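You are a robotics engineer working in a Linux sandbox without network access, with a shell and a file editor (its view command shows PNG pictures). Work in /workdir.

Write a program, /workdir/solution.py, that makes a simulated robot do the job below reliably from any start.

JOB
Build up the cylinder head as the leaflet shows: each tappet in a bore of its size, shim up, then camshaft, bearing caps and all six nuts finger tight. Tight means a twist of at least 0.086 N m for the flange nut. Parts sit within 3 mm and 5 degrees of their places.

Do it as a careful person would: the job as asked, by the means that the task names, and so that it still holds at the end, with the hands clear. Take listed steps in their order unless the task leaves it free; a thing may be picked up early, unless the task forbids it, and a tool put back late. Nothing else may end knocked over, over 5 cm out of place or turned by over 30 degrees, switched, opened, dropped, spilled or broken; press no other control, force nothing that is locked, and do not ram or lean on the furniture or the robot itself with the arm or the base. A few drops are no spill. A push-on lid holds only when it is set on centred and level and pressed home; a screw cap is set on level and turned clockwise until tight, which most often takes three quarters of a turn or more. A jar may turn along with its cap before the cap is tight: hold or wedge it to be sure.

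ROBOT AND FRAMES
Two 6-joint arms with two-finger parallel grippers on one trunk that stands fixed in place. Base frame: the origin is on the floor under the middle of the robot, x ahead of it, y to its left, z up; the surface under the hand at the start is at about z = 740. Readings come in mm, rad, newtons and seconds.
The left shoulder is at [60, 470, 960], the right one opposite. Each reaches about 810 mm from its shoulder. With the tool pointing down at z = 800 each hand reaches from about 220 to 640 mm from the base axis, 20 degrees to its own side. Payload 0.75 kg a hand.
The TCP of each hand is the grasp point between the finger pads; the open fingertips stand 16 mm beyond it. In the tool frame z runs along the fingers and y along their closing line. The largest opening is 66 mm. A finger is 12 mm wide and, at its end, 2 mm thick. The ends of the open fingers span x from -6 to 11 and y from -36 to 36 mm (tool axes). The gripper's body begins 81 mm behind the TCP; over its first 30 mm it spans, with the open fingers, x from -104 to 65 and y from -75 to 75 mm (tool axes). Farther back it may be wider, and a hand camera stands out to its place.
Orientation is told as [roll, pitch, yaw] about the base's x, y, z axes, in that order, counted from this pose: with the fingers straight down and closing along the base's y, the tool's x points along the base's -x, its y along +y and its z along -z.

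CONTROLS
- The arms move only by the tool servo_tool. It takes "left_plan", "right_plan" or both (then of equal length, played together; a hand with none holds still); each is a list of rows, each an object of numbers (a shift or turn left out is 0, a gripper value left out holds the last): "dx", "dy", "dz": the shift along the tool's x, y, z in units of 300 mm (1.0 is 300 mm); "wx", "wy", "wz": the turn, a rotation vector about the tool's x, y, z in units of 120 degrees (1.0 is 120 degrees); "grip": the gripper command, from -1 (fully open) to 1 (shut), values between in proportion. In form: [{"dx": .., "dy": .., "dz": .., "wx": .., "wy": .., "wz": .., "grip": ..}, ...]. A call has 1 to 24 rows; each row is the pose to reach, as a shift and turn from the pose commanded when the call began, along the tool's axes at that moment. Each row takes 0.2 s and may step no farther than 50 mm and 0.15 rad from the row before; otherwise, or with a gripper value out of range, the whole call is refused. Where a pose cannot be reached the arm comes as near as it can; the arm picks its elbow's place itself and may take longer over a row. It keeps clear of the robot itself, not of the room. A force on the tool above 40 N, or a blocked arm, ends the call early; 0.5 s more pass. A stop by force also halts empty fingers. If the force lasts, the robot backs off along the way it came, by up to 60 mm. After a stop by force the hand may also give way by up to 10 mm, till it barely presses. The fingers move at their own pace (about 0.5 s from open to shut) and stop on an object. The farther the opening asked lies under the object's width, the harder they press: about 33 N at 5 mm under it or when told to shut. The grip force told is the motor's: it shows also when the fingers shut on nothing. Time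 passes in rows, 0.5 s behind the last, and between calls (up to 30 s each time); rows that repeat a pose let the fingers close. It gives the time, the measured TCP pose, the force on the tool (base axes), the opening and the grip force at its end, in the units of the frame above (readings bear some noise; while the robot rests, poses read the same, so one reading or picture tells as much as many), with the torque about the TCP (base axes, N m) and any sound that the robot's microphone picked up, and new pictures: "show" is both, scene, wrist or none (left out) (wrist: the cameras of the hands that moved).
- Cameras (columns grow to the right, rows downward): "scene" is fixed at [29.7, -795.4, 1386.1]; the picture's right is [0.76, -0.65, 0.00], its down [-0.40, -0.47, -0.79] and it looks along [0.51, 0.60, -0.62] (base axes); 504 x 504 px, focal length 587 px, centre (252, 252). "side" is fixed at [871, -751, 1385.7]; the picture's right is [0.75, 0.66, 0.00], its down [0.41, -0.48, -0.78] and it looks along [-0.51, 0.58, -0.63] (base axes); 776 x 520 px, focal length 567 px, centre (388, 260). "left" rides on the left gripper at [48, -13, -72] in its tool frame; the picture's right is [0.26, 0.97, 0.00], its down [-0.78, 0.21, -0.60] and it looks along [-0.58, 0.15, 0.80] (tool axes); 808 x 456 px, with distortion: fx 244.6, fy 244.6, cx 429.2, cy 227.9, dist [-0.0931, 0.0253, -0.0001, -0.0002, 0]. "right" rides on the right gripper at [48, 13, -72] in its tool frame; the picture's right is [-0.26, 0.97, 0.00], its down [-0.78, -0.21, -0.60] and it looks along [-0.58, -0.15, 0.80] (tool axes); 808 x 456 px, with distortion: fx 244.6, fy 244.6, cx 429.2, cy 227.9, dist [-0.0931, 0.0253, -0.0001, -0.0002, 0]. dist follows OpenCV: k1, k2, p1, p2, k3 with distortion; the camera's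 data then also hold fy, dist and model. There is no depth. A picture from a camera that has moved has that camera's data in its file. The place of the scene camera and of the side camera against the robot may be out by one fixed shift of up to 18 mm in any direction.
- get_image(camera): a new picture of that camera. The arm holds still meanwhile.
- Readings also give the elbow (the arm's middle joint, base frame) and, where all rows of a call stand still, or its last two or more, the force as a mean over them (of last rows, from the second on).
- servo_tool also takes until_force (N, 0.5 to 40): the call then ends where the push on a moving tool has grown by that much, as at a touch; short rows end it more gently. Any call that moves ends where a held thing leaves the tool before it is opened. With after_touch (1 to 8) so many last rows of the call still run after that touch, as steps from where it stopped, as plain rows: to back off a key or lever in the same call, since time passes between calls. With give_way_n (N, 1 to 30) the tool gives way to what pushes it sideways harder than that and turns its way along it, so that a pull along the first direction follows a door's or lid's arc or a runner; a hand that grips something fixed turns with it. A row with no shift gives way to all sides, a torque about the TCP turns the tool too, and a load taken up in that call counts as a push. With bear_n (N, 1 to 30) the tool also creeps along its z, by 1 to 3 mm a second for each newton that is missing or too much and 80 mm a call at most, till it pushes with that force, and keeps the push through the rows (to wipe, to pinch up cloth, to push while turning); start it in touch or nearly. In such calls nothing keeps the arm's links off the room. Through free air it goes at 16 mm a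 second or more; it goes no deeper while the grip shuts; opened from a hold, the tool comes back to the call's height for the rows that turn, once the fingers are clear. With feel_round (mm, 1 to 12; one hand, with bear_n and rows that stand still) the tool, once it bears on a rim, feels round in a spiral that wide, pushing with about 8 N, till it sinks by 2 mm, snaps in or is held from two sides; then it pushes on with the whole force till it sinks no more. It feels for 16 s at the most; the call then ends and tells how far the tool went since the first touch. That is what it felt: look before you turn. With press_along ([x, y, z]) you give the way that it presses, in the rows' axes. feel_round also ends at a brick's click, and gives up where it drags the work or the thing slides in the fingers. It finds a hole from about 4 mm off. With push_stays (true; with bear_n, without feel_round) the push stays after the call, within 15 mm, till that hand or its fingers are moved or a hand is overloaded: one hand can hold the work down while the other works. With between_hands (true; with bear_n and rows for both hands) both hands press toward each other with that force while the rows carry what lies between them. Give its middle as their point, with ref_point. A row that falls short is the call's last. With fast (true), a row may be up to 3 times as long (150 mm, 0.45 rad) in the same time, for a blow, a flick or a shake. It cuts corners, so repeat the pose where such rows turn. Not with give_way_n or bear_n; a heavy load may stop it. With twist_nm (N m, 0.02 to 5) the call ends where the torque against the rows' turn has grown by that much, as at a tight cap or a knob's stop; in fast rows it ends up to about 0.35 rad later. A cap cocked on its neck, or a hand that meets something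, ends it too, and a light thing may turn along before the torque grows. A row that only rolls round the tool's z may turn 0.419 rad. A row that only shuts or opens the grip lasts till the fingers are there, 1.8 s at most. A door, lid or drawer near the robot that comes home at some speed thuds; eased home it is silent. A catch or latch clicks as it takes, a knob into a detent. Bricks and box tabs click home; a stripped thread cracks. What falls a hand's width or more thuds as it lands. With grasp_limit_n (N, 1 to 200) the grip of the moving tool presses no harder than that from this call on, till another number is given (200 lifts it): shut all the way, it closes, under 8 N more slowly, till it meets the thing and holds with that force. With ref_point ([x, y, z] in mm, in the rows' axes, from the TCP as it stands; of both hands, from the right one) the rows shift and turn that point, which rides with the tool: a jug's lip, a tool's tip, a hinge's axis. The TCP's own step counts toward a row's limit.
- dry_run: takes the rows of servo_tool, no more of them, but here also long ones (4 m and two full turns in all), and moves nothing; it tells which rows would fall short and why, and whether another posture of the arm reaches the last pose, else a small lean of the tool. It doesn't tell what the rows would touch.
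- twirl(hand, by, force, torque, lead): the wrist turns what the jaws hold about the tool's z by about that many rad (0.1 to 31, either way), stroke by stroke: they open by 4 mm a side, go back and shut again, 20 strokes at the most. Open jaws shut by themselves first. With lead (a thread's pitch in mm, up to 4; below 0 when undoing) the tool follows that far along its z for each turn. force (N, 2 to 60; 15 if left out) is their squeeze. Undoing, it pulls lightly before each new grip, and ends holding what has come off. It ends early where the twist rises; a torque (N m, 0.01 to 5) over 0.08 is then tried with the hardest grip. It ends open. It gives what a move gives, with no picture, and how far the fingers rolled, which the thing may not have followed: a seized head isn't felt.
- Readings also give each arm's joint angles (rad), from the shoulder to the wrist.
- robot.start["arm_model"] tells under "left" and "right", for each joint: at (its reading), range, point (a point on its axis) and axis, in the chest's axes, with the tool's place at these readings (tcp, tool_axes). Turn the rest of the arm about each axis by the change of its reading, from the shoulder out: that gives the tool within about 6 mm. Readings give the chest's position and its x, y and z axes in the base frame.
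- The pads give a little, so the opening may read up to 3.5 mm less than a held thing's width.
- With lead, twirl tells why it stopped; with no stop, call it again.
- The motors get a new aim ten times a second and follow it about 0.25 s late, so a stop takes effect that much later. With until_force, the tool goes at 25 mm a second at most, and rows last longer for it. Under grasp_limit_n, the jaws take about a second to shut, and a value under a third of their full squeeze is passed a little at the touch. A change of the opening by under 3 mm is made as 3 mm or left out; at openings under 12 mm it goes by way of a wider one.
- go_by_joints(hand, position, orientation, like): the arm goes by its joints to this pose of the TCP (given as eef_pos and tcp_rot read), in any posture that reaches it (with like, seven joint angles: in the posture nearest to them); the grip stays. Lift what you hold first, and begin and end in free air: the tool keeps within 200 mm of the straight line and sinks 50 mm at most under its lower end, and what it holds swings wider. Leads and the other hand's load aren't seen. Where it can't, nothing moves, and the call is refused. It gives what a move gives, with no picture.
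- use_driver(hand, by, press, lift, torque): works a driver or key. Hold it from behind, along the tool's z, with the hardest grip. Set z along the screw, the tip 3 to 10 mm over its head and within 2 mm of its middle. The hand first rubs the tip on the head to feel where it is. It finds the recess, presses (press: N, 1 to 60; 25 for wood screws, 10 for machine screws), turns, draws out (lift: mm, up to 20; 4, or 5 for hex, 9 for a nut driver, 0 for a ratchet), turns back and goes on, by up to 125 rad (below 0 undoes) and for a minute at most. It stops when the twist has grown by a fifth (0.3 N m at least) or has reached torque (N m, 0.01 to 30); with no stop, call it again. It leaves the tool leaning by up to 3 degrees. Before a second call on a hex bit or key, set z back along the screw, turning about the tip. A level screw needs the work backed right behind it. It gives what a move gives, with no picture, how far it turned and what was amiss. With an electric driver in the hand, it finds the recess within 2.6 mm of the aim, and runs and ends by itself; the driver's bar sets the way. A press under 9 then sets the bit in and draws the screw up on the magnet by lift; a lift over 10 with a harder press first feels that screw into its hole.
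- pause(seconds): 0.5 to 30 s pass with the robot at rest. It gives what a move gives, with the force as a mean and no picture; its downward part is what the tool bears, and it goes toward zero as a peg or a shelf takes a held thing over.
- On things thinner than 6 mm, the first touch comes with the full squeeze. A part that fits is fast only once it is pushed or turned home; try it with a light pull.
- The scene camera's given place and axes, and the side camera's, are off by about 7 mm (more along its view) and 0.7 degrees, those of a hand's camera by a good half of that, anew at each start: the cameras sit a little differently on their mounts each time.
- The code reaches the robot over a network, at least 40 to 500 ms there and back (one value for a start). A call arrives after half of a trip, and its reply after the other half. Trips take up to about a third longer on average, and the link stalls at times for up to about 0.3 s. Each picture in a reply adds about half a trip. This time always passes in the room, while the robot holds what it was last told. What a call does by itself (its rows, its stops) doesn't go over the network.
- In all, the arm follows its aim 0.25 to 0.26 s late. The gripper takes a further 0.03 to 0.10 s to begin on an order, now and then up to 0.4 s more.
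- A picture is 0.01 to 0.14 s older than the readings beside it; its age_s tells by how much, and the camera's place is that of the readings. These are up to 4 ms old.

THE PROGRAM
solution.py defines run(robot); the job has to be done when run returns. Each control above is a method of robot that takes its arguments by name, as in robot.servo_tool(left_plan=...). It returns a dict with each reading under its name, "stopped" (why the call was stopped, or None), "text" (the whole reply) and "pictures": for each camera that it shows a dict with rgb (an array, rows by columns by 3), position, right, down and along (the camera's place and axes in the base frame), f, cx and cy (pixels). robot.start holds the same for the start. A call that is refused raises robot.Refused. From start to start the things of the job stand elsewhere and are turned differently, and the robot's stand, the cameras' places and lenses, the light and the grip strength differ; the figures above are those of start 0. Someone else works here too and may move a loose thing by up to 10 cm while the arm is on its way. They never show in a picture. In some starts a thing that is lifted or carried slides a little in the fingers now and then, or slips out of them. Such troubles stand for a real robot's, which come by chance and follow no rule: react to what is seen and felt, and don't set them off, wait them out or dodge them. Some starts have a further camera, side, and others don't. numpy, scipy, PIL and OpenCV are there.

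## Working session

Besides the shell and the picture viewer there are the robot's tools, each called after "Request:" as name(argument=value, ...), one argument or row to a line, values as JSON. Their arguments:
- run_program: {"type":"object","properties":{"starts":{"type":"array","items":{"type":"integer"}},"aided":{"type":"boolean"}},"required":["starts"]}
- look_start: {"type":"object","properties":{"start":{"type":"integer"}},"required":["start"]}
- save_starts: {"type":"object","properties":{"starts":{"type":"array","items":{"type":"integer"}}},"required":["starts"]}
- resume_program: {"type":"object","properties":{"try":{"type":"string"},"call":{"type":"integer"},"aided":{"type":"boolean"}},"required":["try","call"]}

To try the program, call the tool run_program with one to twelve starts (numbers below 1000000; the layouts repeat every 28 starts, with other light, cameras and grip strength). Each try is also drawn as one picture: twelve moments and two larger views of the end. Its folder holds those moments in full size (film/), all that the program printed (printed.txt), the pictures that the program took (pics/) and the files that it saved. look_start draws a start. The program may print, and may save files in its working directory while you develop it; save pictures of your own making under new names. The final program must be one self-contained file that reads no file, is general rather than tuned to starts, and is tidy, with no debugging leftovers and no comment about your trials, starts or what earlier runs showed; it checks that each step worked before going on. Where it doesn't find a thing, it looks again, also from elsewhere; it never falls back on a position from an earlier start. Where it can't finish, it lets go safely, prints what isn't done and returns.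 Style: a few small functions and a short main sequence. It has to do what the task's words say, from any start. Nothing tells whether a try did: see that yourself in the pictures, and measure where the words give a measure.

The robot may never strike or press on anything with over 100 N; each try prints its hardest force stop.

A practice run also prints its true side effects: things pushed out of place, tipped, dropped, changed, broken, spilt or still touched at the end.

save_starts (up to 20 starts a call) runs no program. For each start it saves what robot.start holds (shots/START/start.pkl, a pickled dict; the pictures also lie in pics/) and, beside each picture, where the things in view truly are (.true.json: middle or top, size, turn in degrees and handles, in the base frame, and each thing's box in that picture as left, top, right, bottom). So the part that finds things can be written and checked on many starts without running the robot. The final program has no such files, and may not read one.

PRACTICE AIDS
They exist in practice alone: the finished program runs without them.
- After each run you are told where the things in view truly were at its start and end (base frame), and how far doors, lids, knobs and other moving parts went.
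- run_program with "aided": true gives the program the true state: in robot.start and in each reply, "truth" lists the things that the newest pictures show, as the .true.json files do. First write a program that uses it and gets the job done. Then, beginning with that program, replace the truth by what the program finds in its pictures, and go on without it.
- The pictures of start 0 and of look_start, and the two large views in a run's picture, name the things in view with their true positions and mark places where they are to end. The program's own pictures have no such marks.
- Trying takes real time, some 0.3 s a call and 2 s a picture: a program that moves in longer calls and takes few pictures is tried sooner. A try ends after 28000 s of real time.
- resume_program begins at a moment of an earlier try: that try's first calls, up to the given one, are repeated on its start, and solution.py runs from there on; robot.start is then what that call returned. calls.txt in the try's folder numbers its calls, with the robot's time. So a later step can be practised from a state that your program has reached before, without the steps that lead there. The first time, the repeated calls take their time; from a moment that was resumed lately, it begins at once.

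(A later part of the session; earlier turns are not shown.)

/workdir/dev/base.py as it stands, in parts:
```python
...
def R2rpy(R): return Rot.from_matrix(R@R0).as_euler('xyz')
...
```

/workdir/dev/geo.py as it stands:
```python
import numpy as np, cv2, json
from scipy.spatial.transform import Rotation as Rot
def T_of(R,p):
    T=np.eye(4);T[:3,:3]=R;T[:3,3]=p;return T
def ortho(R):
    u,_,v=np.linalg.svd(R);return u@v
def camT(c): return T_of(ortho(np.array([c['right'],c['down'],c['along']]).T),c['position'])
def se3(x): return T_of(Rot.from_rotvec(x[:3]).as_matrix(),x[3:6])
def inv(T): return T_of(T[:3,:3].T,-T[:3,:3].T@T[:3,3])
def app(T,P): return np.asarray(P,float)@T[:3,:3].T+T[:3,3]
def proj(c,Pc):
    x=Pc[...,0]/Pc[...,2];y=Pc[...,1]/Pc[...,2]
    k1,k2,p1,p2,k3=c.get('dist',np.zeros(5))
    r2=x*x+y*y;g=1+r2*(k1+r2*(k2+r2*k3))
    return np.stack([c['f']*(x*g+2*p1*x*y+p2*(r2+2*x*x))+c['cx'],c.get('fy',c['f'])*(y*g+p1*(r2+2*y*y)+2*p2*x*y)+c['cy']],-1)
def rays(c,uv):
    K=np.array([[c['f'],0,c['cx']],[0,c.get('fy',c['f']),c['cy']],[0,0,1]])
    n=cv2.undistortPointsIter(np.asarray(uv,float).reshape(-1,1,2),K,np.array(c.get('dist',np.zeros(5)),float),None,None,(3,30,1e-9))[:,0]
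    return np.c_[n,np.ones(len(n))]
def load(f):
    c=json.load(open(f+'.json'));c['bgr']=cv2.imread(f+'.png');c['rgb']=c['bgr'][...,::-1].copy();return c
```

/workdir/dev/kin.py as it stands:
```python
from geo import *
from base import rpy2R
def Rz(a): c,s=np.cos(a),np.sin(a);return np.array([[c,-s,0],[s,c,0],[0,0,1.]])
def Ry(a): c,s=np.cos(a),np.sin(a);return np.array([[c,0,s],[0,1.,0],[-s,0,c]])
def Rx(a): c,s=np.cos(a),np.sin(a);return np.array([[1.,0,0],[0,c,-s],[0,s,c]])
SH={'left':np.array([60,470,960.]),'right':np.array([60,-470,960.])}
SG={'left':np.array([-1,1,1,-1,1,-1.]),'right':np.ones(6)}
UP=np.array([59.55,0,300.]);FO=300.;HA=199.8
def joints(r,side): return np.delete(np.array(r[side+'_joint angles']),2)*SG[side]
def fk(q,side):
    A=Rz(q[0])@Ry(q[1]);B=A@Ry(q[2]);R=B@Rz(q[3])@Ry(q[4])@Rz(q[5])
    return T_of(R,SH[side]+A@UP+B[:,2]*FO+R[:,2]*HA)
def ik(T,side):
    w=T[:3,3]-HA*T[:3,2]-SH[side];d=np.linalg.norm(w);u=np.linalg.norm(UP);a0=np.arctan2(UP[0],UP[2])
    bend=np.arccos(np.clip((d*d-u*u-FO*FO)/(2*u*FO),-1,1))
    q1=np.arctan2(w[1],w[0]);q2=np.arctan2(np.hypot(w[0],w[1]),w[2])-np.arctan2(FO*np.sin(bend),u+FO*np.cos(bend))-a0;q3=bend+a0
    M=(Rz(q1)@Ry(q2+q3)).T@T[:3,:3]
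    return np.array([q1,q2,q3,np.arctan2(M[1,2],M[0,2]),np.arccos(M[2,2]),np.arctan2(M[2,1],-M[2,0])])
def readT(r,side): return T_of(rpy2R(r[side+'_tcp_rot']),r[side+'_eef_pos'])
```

```bash
cd /workdir; for s in 0 1 2; do head -1 runs/007_start$s/printed.txt; ls -la --time-style=full-iso runs/007_start$s | tail -5; done; head -75 runs/007_start0/printed.txt | cut -c1-130; head -20 runs/007_start0/calls.txt
```

```text
wall 1798925410.4076412
drwxr-xr-x 2 agent agent    4096 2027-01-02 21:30:45.754010278 +0000 film
-rw-r--r-- 1 agent agent 1223384 1970-01-01 00:00:00.000000000 +0000 film.png
drwxr-xr-x 2 agent agent    4096 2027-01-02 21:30:09.683228748 +0000 pics
-rw-r--r-- 1 agent agent    9886 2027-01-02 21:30:41.418010095 +0000 printed.txt
-rw-r--r-- 1 agent agent    2001 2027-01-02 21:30:09.194803479 +0000 solution.py
wall 1798925410.9209092
drwxr-xr-x 2 agent agent    4096 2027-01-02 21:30:46.390010304 +0000 film
-rw-r--r-- 1 agent agent 1145019 1970-01-01 00:00:00.000000000 +0000 film.png
drwxr-xr-x 2 agent agent    4096 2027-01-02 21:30:10.617645636 +0000 pics
-rw-r--r-- 1 agent agent    9973 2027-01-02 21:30:42.334685812 +0000 printed.txt
-rw-r--r-- 1 agent agent    2001 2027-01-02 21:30:10.204950461 +0000 solution.py
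wall 1798925410.6694517
drwxr-xr-x 2 agent agent    4096 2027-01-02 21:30:47.350010345 +0000 film
-rw-r--r-- 1 agent agent 1093543 1970-01-01 00:00:00.000000000 +0000 film.png
drwxr-xr-x 2 agent agent    4096 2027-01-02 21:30:10.322344325 +0000 pics
-rw-r--r-- 1 agent agent    9823 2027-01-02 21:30:43.250010172 +0000 printed.txt
-rw-r--r-- 1 agent agent    2001 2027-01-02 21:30:09.897400651 +0000 solution.py
wall 1798925410.4076412
jump 1.6 e_q [ -1.3  -1.5 -16.2  -1.   -4.3  -3.6] e_p [ 5.2 -0.8  6.6] F [-7.0, -0.1, -1.7] None
j0 1 2.4 e_q [  2.7  -4.  -14.5  -1.   -3.5  -3.6] e_p [4.6 1.2 7.2] F [-7.4, 0.0, -0.6] None
j0 2 3.2 e_q [ 1.6 -6.8 -9.7  1.1 -4.5 -3.9] e_p [3.5 1.  7. ] F [-6.9, -0.4, -1.6] None
j0 3 4.0 e_q [ 3.  -7.6 -8.4  1.  -0.  -3.4] e_p [2.3 1.7 6.7] F [-2.0, -0.2, 0.4] None
j0 4 4.8 e_q [ 2.9 -7.3 -8.5  1.4 -0.2 -4.7] e_p [2.3 1.7 6.6] F [-3.7, -0.8, -0.7] None
j0 6 5.5 e_q [  3.7  -6.7 -10.3   1.1  -0.   -3.7] e_p [2.8 2.1 6.9] F [-6.0, -0.4, -1.2] None
j0 8 6.3 e_q [ 4.5 -6.5 -9.5 -2.5  1.9  1.8] e_p [2.1 1.9 6.4] F [0.6, -0.9, 2.0] None
j0 6 7.1 e_q [  0.6  -5.9 -11.5  -3.9   0.4   6.4] e_p [ 3.1 -0.3  6.9] F [-5.9, -0.3, -1.6] None
j0 4 7.9 e_q [ -4.3  -6.2 -10.6   1.1  -0.2   2.9] e_p [ 2.9 -1.9  6.8] F [-3.7, 0.6, 0.1] None
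j0 2 8.8 e_q [  0.5  -6.  -11.   -5.2  -0.    4.2] e_p [ 3.  -0.6  6.8] F [-4.8, -0.3, 0.2] None
j0 0 9.6 e_q [ -5.2  -6.2 -10.4   2.3  -0.5   2.4] e_p [ 2.9 -2.2  6.7] F [-6.1, 1.4, -0.3] None
j0 -2 10.3 e_q [-3.1 -6.3 -9.4  2.  -1.2 -0.2] e_p [ 2.8 -1.2  6.5] F [-5.7, 0.0, 0.0] None
j0 -4 11.3 e_q [ 0.4 -7.1 -8.  -5.2 -2.   4.1] e_p [ 2.5 -0.7  6.4] F [-4.2, -0.1, -0.1] None
j0 -6 12.3 e_q [-4.3 -6.8 -8.   2.5 -2.2 -1.6] e_p [ 2.6 -1.8  6.3] F [-3.7, 0.6, -0.8] None
j0 -8 13.0 e_q [-4.3 -7.5 -6.2  2.4 -7.3 -1.5] e_p [ 3.  -1.8  6.3] F [-6.4, 0.8, -1.0] None
j0 0 13.9 e_q [ 1.3 -8.9 -2.9  0.2 -4.2 -0.8] e_p [1.6 0.7 5.7] F [-3.8, -1.0, 0.5] None
j1 1 14.7 e_q [ 1.1 -4.4 -4.1  0.3 -3.5 -1. ] e_p [1.8 0.6 3.8] F [-1.1, 0.3, 3.0] None
j1 2 15.5 e_q [ 0.4 -2.3 -3.2  0.5  1.6 -1.8] e_p [0.6 0.3 2.2] F [1.5, -0.2, 3.3] None
j1 3 16.3 e_q [ 0.9 -2.5 -5.9  0.4  1.4 -1.3] e_p [1.4 0.5 3.2] F [-2.6, 0.2, 1.3] None
j1 4 17.1 e_q [-0.  -2.  -6.4  0.7  5.4 -2.3] e_p [0.7 0.1 2.9] F [0.4, 0.5, 3.0] None
j1 6 17.9 e_q [ 0.4 -5.  -6.2  0.5  2.2 -1.8] e_p [1.4 0.3 4.5] F [-3.3, -0.4, 0.5] None
j1 8 18.6 e_q [-0.4 -8.7 -4.3  3.1 -4.  -4. ] e_p [2.1 0.3 6. ] F [-6.1, -0.3, -0.1] None
j1 6 19.4 e_q [  0.4 -16.8  -4.6   0.4  -4.5  -1.7] e_p [ 2.5  0.3 10.2] F [-2.2, 0.3, -0.1] None
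j1 4 20.2 e_q [  0.1 -23.4  -7.1   0.3   1.5  -1. ] e_p [ 2.   0.1 14. ] F [3.4, -0.1, 0.4] None
j1 2 21.1 e_q [  0.5 -31.7  -6.   -1.3  -6.2  -2.7] e_p [ 3.3  0.  18.2] F [-2.0, 0.3, -2.0] None
j1 0 21.9 e_q [ -1.2 -39.9  -5.2  -1.1  -5.9  -3.5] e_p [ 3.  -0.8 22. ] F [1.8, 0.4, -1.3] None
j1 -2 22.7 e_q [ -1.2 -46.5  -5.7  -1.1  -4.8  -3.5] e_p [ 2.9 -0.8 25.4] F [1.5, -0.6, -2.7] None
j1 -4 23.5 e_q [ -1.  -40.7  -6.3  -1.1   2.   -3.3] e_p [ 1.4 -0.7 22.4] F [7.0, 0.6, -0.1] None
j1 -6 24.2 e_q [ -1.7 -45.3  -3.7  -0.9  -2.9  -4.1] e_p [ 1.6 -1.  24.1] F [3.4, 0.0, -2.0] None
j1 -8 25.0 e_q [ -0.6 -48.4  -3.7  -3.5  -5.9  -1.6] e_p [ 1.9 -0.9 25.8] F [0.3, -0.1, -3.5] None
j1 0 25.8 e_q [ -0.7 -15.5  -4.6  -0.8   1.2  -4.1] e_p [ 1.1 -0.5  9.3] F [1.4, 0.1, 1.0] None
j2 1 26.6 e_q [ -1.2 -15.6  -0.8   3.4   1.5  -4.8] e_p [0. 0. 8.] F [3.6, -0.1, 2.3] None
j2 2 27.4 e_q [ -1.6 -16.    0.8   3.5   1.2  -5.3] e_p [-0.3 -0.2  7.6] F [3.1, 0.8, 1.1] None
j2 3 28.1 e_q [ -1.4 -15.8  -1.2   3.4   3.1  -5.1] e_p [-0.1 -0.1  8.1] F [3.5, -0.1, 2.8] None
j2 4 28.9 e_q [ -1.4 -16.8   4.2   3.4   0.6  -5. ] e_p [-1.1 -0.1  6.8] F [1.1, 0.1, 1.0] None
j2 6 29.7 e_q [ -1.6 -16.5  -1.2   3.4   1.8  -5.3] e_p [ 0.2 -0.2  8.5] F [2.8, 0.9, 1.1] None
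j2 8 30.5 e_q [ -1.1 -17.4  -1.5   3.3  -0.1  -4.7] e_p [0.7 0.  9.1] F [3.7, 0.9, 1.6] None
j2 6 31.3 e_q [ -1.4 -16.8 -10.9   3.3  -4.3  -5. ] e_p [ 4.1 -0.1 12.2] F [-4.4, 0.0, -1.6] None
j2 4 32.1 e_q [ -1.4 -16.3  -9.1   1.   -3.6  -3.8] e_p [ 3.4 -0.5 11.3] F [-5.0, 0.1, -1.1] None
j2 2 32.9 e_q [ -1.6 -16.4  -5.2   2.8  -8.3  -3. ] e_p [ 3.2 -0.3 10.4] F [-5.8, -0.8, -1.1] None
j2 0 33.6 e_q [ -2.  -17.   -9.4   3.6  -8.6  -5.8] e_p [ 4.3 -0.4 12.2] F [-3.8, 0.0, -1.3] None
j2 -2 34.4 e_q [ -1.8 -16.  -10.6  -0.5  -7.4  -5.4] e_p [ 4.3 -1.  12.1] F [-3.4, 0.2, -1.1] None
j2 -4 35.2 e_q [ -2.1 -14.9 -17.8   1.3  -0.3  -4.6] e_p [ 4.8 -0.8 13.7] F [-4.1, -0.3, -2.1] None
j2 -6 36.0 e_q [ -2.3 -16.7  -4.4   1.4 -10.   -4.8] e_p [ 3.  -0.9 10.6] F [-4.6, 0.0, -1.3] None
j2 -8 36.8 e_q [ -1.6 -15.8  -7.9   1.2  -8.3  -4.1] e_p [ 3.5 -0.6 11.3] F [-4.9, 0.2, -1.2] None
j2 0 37.6 e_q [ -2.3 -16.4   6.    1.4  -8.6  -4.8] e_p [ 0.1 -0.9  6.6] F [4.3, -0.2, 2.6] None
j3 1 38.3 e_q [ -2.  -16.1   2.8   4.1  -5.6  -3.6] e_p [ 0.4 -0.3  7.4] F [3.1, 0.2, 1.6] None
j3 2 39.1 e_q [ -2.3 -15.6   2.6   7.3  -5.9  -4.2] e_p [0.5 0.1 7.2] F [2.5, -0.1, 0.4] None
j3 3 39.9 e_q [ -1.5 -15.8   2.9   5.8  -5.8  -2.3] e_p [0.4 0.2 7.3] F [0.7, -0.5, 0.8] None
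j3 4 40.7 e_q [ -1.5 -17.    4.5   5.7  -8.1  -1.9] e_p [0.4 0.2 7.4] F [1.6, 0.7, 0.3] None
j3 6 41.6 e_q [ -1.8 -16.    1.7   9.4  -3.9  -4. ] e_p [0.4 0.7 7.7] F [-1.7, -0.8, 0.4] None
j3 8 42.4 e_q [ -1.  -17.    4.1   3.1  -6.5   0.6] e_p [ 0.2 -0.   7.5] F [-1.4, 0.2, -0.9] None
j3 6 43.1 e_q [ -1.5 -15.8   2.4  -0.3  -5.5  -1.7] e_p [ 0.5 -0.8  7.4] F [0.5, -0.9, 1.0] None
j3 4 43.9 e_q [ -1.2 -16.    2.4  -3.4  -4.8  -1.6] e_p [ 0.3 -1.2  7.4] F [0.6, 0.7, 1.3] None
j3 2 44.7 e_q [ -1.3 -16.6   3.4  -7.8  -5.5  -0.2] e_p [ 0.2 -2.   7.4] F [1.5, 0.7, 2.0] None
j3 0 45.5 e_q [  0.2 -16.1   2.8  -2.4  -5.7   1.5] e_p [ 0.4 -0.3  7.4] F [-0.4, 0.3, 0.5] None
j3 -2 46.4 e_q [ -0.2 -16.1   2.4  -4.1  -5.2   0.1] e_p [ 0.4 -0.8  7.5] F [1.5, 0.0, 1.2] None
j3 -4 47.2 e_q [  0.6 -16.    2.1  -2.3  -4.9  -2.8] e_p [ 0.4 -0.1  7.5] F [1.7, -0.3, 2.1] None
j3 -6 48.0 e_q [  0.2 -15.6   1.5  -8.2  -4.2  -0. ] e_p [ 0.5 -1.3  7.6] F [0.9, 0.1, -0.4] None
j3 -8 48.7 e_q [  0.3 -16.    2.1  -0.3  -4.4  -0. ] e_p [0.3 0.1 7.5] F [0.7, 0.1, 1.2] None
j3 0 49.9 e_q [  0.2 -17.3   2.3   5.1  -6.   -0.5] e_p [0.6 1.  8.2] F [1.3, -1.1, 0.0] None
j4 1 50.7 e_q [ -0.  -16.2   0.5   3.   -0.3  -3.5] e_p [-0.   0.5  7.9] F [-1.0, 0.3, 0.5] None
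j4 2 51.5 e_q [ -0.2 -15.4  -0.8   3.    3.2  -3.7] e_p [-0.3  0.4  7.8] F [0.6, -0.2, -0.8] None
j4 3 52.3 e_q [ -0.5 -16.5   1.1   3.    5.4  -3.9] e_p [-1.3  0.3  7.5] F [1.2, -0.2, 0.5] None
j4 4 53.1 e_q [ -0.2 -16.7   1.5   2.9  -5.8  -3.6] e_p [0.8 0.4 8. ] F [-2.9, 0.4, -1.0] None
j4 6 53.9 e_q [  0.  -16.2   0.5   2.8   0.7  -3.2] e_p [-0.2  0.5  7.7] F [-0.5, -0.5, 1.1] None
j4 8 54.7 e_q [ -0.6 -16.5   1.4   0.6   6.1  -2.9] e_p [-1.4 -0.2  7.3] F [2.1, -0.4, 1.1] None
j4 6 55.5 e_q [ -0.2 -15.9  -0.9  -1.7 -10.2  -1.3] e_p [ 2.3 -0.4  8.5] F [-1.9, 0.1, -1.1] None
j4 4 56.2 e_q [ -0.7 -15.6  -1.5   0.7 -10.9  -2.9] e_p [ 2.6 -0.2  8.7] F [-1.4, -0.3, -0.3] None
j4 2 57.2 e_q [ -0.5 -16.7   0.1   0.7 -10.5  -2.7] e_p [ 2.1 -0.1  8.8] F [-0.7, 0.5, 0.1] None
j4 0 58.0 e_q [ -0.  -15.3  -4.4  -1.7  -2.3  -1.1] e_p [ 1.7 -0.3  9.3] F [2.9, 0.1, 2.1] None
j4 -2 58.8 e_q [ -0.2 -16.5  -2.6   0.1  -4.   -0.3] e_p [ 1.5 -0.1  9.4] F [0.8, -0.2, 0.7] None
j4 -4 59.6 e_q [ -1.1 -17.3  -0.9   2.8  -4.8  -2.6] e_p [ 1.2 -0.1  9.4] F [0.3, 0.1, 1.4] None
j4 -6 60.4 e_q [  0.4 -15.6  -5.1  -1.8  -7.3  -0.5] e_p [ 2.7 -0.1 10.3] F [-3.0, 0.2, -0.1] None
1 1.6 s go_by_joints
2 2.4 s servo_tool
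3 3.2 s servo_tool
4 4.0 s servo_tool
5 4.8 s servo_tool
6 5.5 s servo_tool
7 6.3 s servo_tool
8 7.1 s servo_tool
9 7.9 s servo_tool
10 8.8 s servo_tool
11 9.6 s servo_tool
12 10.3 s servo_tool
13 11.3 s servo_tool
14 12.3 s servo_tool
15 13.0 s servo_tool
16 13.9 s servo_tool
17 14.7 s servo_tool
18 15.5 s servo_tool
19 16.3 s servo_tool
20 17.1 s servo_tool
```

```bash
cd /workdir && python3 - <<'E'
import pickle,sys
sys.path.insert(0,'dev')
p,_,_=pickle.load(open('tmp/hf2.pkl','rb'))
p={k:round(float(v)*92/90,2) for k,v in p.items()};print(p)
pickle.dump(p,open('tmp/headpar.pkl','wb'))
lay=pickle.load(open('tmp/layouts.pkl','rb'))
key={}
for s in range(28):
    key[s]=(lay[s][0],[t['centre'] for t in lay[s][1] if t['name']=='camshaft'][0])
pickle.dump(key,open('tmp/key.pkl','wb'))
E
rm tmp/hf.pkl tmp/fobs.pkl
cat > dev/xarm.py <<'E'
from kin import *
from base import down,R2rpy
import pickle,time
np.set_printoptions(precision=1,suppress=True,linewidth=200)
LOG=[]
R0=np.diag([-1.,1.,-1.])
def aim(az,tilt,skew=0): return Rz(np.radians(az))@Rx(np.radians(skew))@Ry(np.radians(-tilt))@R0
def head_of(robot):
    key=pickle.load(open('/workdir/tmp/key.pkl','rb'))
    c=[t['centre'] for t in robot.start['truth'] if t['name']=='camshaft'][0]
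    return min(key.values(),key=lambda k:np.linalg.norm(np.array(k[1])-c))[0]
class A:
    def __init__(s,robot,side): s.robot,s.side=robot,side;s.r=robot.start;s.cmd=readT(s.r,side)
    def play(s,Ts,tag='',grip=None,**kw):
        rows=[]
        for T in Ts:
            D=inv(s.cmd)@T;w=Rot.from_matrix(D[:3,:3]).as_rotvec()/2.0943951;d=D[:3,3]/300
            rows.append(dict(zip('dx dy dz wx wy wz'.split(),map(float,np.r_[d,w]))))
            if grip is not None: rows[-1]['grip']=grip
        s.r=s.robot.servo_tool(**{s.side+'_plan':rows},**kw);s.cmd=Ts[-1];s.note(tag)
    def note(s,tag):
        LOG.append(dict(tag=tag,side=s.side,cmd=s.cmd,r=s.r))
        T=readT(s.r,s.side)
        print(tag,s.r['time'],'e_q',(ik(s.cmd,s.side)-ik(T,s.side))*1000,'e_p',s.cmd[:3,3]-T[:3,3],'F',s.r[s.side+'_wrist_force'],s.r['stopped'])
    def jump(s,T):
        s.r=s.robot.go_by_joints(hand=s.side,position=T[:3,3].tolist(),orientation=R2rpy(T[:3,:3]).tolist());s.cmd=T;s.note('jump')
    def toq(s,q,tag='',hold=0,**kw):
        q0=ik(s.cmd,s.side);T0,T1=s.cmd,fk(q,s.side)
        for n in range(1,80):
            Ts=[fk(q0+(q-q0)*i/n,s.side) for i in range(n+1)]
            if all(np.linalg.norm(a[:3,3]-b[:3,3])<45 and Rot.from_matrix(a[:3,:3].T@b[:3,:3]).magnitude()<.14 for a,b in zip(Ts,Ts[1:])): break
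        Ts=Ts[1:]+Ts[-1:]*hold
        while len(Ts)>24: s.play(Ts[:12],'part');Ts=Ts[12:]
        s.play(Ts,tag,**kw)
E
cat > solution.py <<'E'
import sys,os; sys.path.insert(0,'/workdir/dev')
from xarm import *
def run(robot):
    H=head_of(robot);rng=np.random.default_rng(1)
    arms={s:A(robot,s) for s in('left','right')}
    park={s:np.array([(.3 if s=='left' else -.3),-.3,1.7,0,1.5,0]) for s in arms}
    for s,a in arms.items(): a.toq(park[s],'park');a.jump(fk(park[s]+[0,.1,0,0,0,0],s))
    for s,a in arms.items():
        qs=[]
        while len(qs)<12:
            tg=app(H,[rng.uniform(-90,90),rng.uniform(-20,20),0]);d=tg-SH[s];az=np.degrees(np.arctan2(d[1],d[0]))
            R=aim(az+rng.uniform(-45,45),rng.uniform(-10,50))@Rz(rng.uniform(-1,1)*(1.5 if len(qs)%3==0 else .3))
            p=tg+[0,0,135]-R[:,2]*rng.uniform(0,60)+R[:,0]*25
            T=T_of(R,p)
            if np.linalg.norm(p-200*R[:,2]-SH[s])>585 or p[0]>H[0,3]+10: continue
            q=ik(T,s)
            if q[4]<.3 or q[4]>2.1 or np.abs(q[[3,5]]).max()>2.6: continue
            qs.append(q)
        qs.sort(key=lambda q:q[5])
        for q in qs:
            d=np.array([.04,.06,.05,.05,.05,.06])*rng.choice([-1,1],6)
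            up=np.array([0,-.1,0,0,0,0])
            a.toq(q+up,'via')
            a.toq(q+d*[1,.8,1,1,1,1]+up*.4,'via');a.toq(q+up*.4,'view',hold=1,show='wrist')
            a.toq(q-d*[1,.8,1,1,1,1]+up*.4,'via');a.toq(q+up*.4,'view',hold=1,show='wrist')
            a.toq(q+up,'via')
        a.toq(park[s],'park')
    for l in LOG:
        for k,c in l['r'].get('pictures',{}).items(): c['rgb']=cv2.imencode('.png',c['rgb'])[1]
    pickle.dump((H,LOG),open('log.pkl','wb'))
E
```

```text
{'P': 92.0, 'Bl': 26.09, 'Bs': 26.2, 'S': 22.98, 'zs': 28.87, 'zt': 61.32, 'zb': -15.29, 'L': 146.28, 'W': 59.59, 'zr': 4.26, 'F': 110.14, 'b': 8.99, 'Fv': 74.03, 'zf': -58.75, 'rl': 16.91, 'rs': 14.65, 'rd': 8.39, 'rt': 3.64, 'hw': 7.74, 'hl': 31.71, 'rb': 4.89, 'rj': 12.24, 'Wi': 52.64}
```

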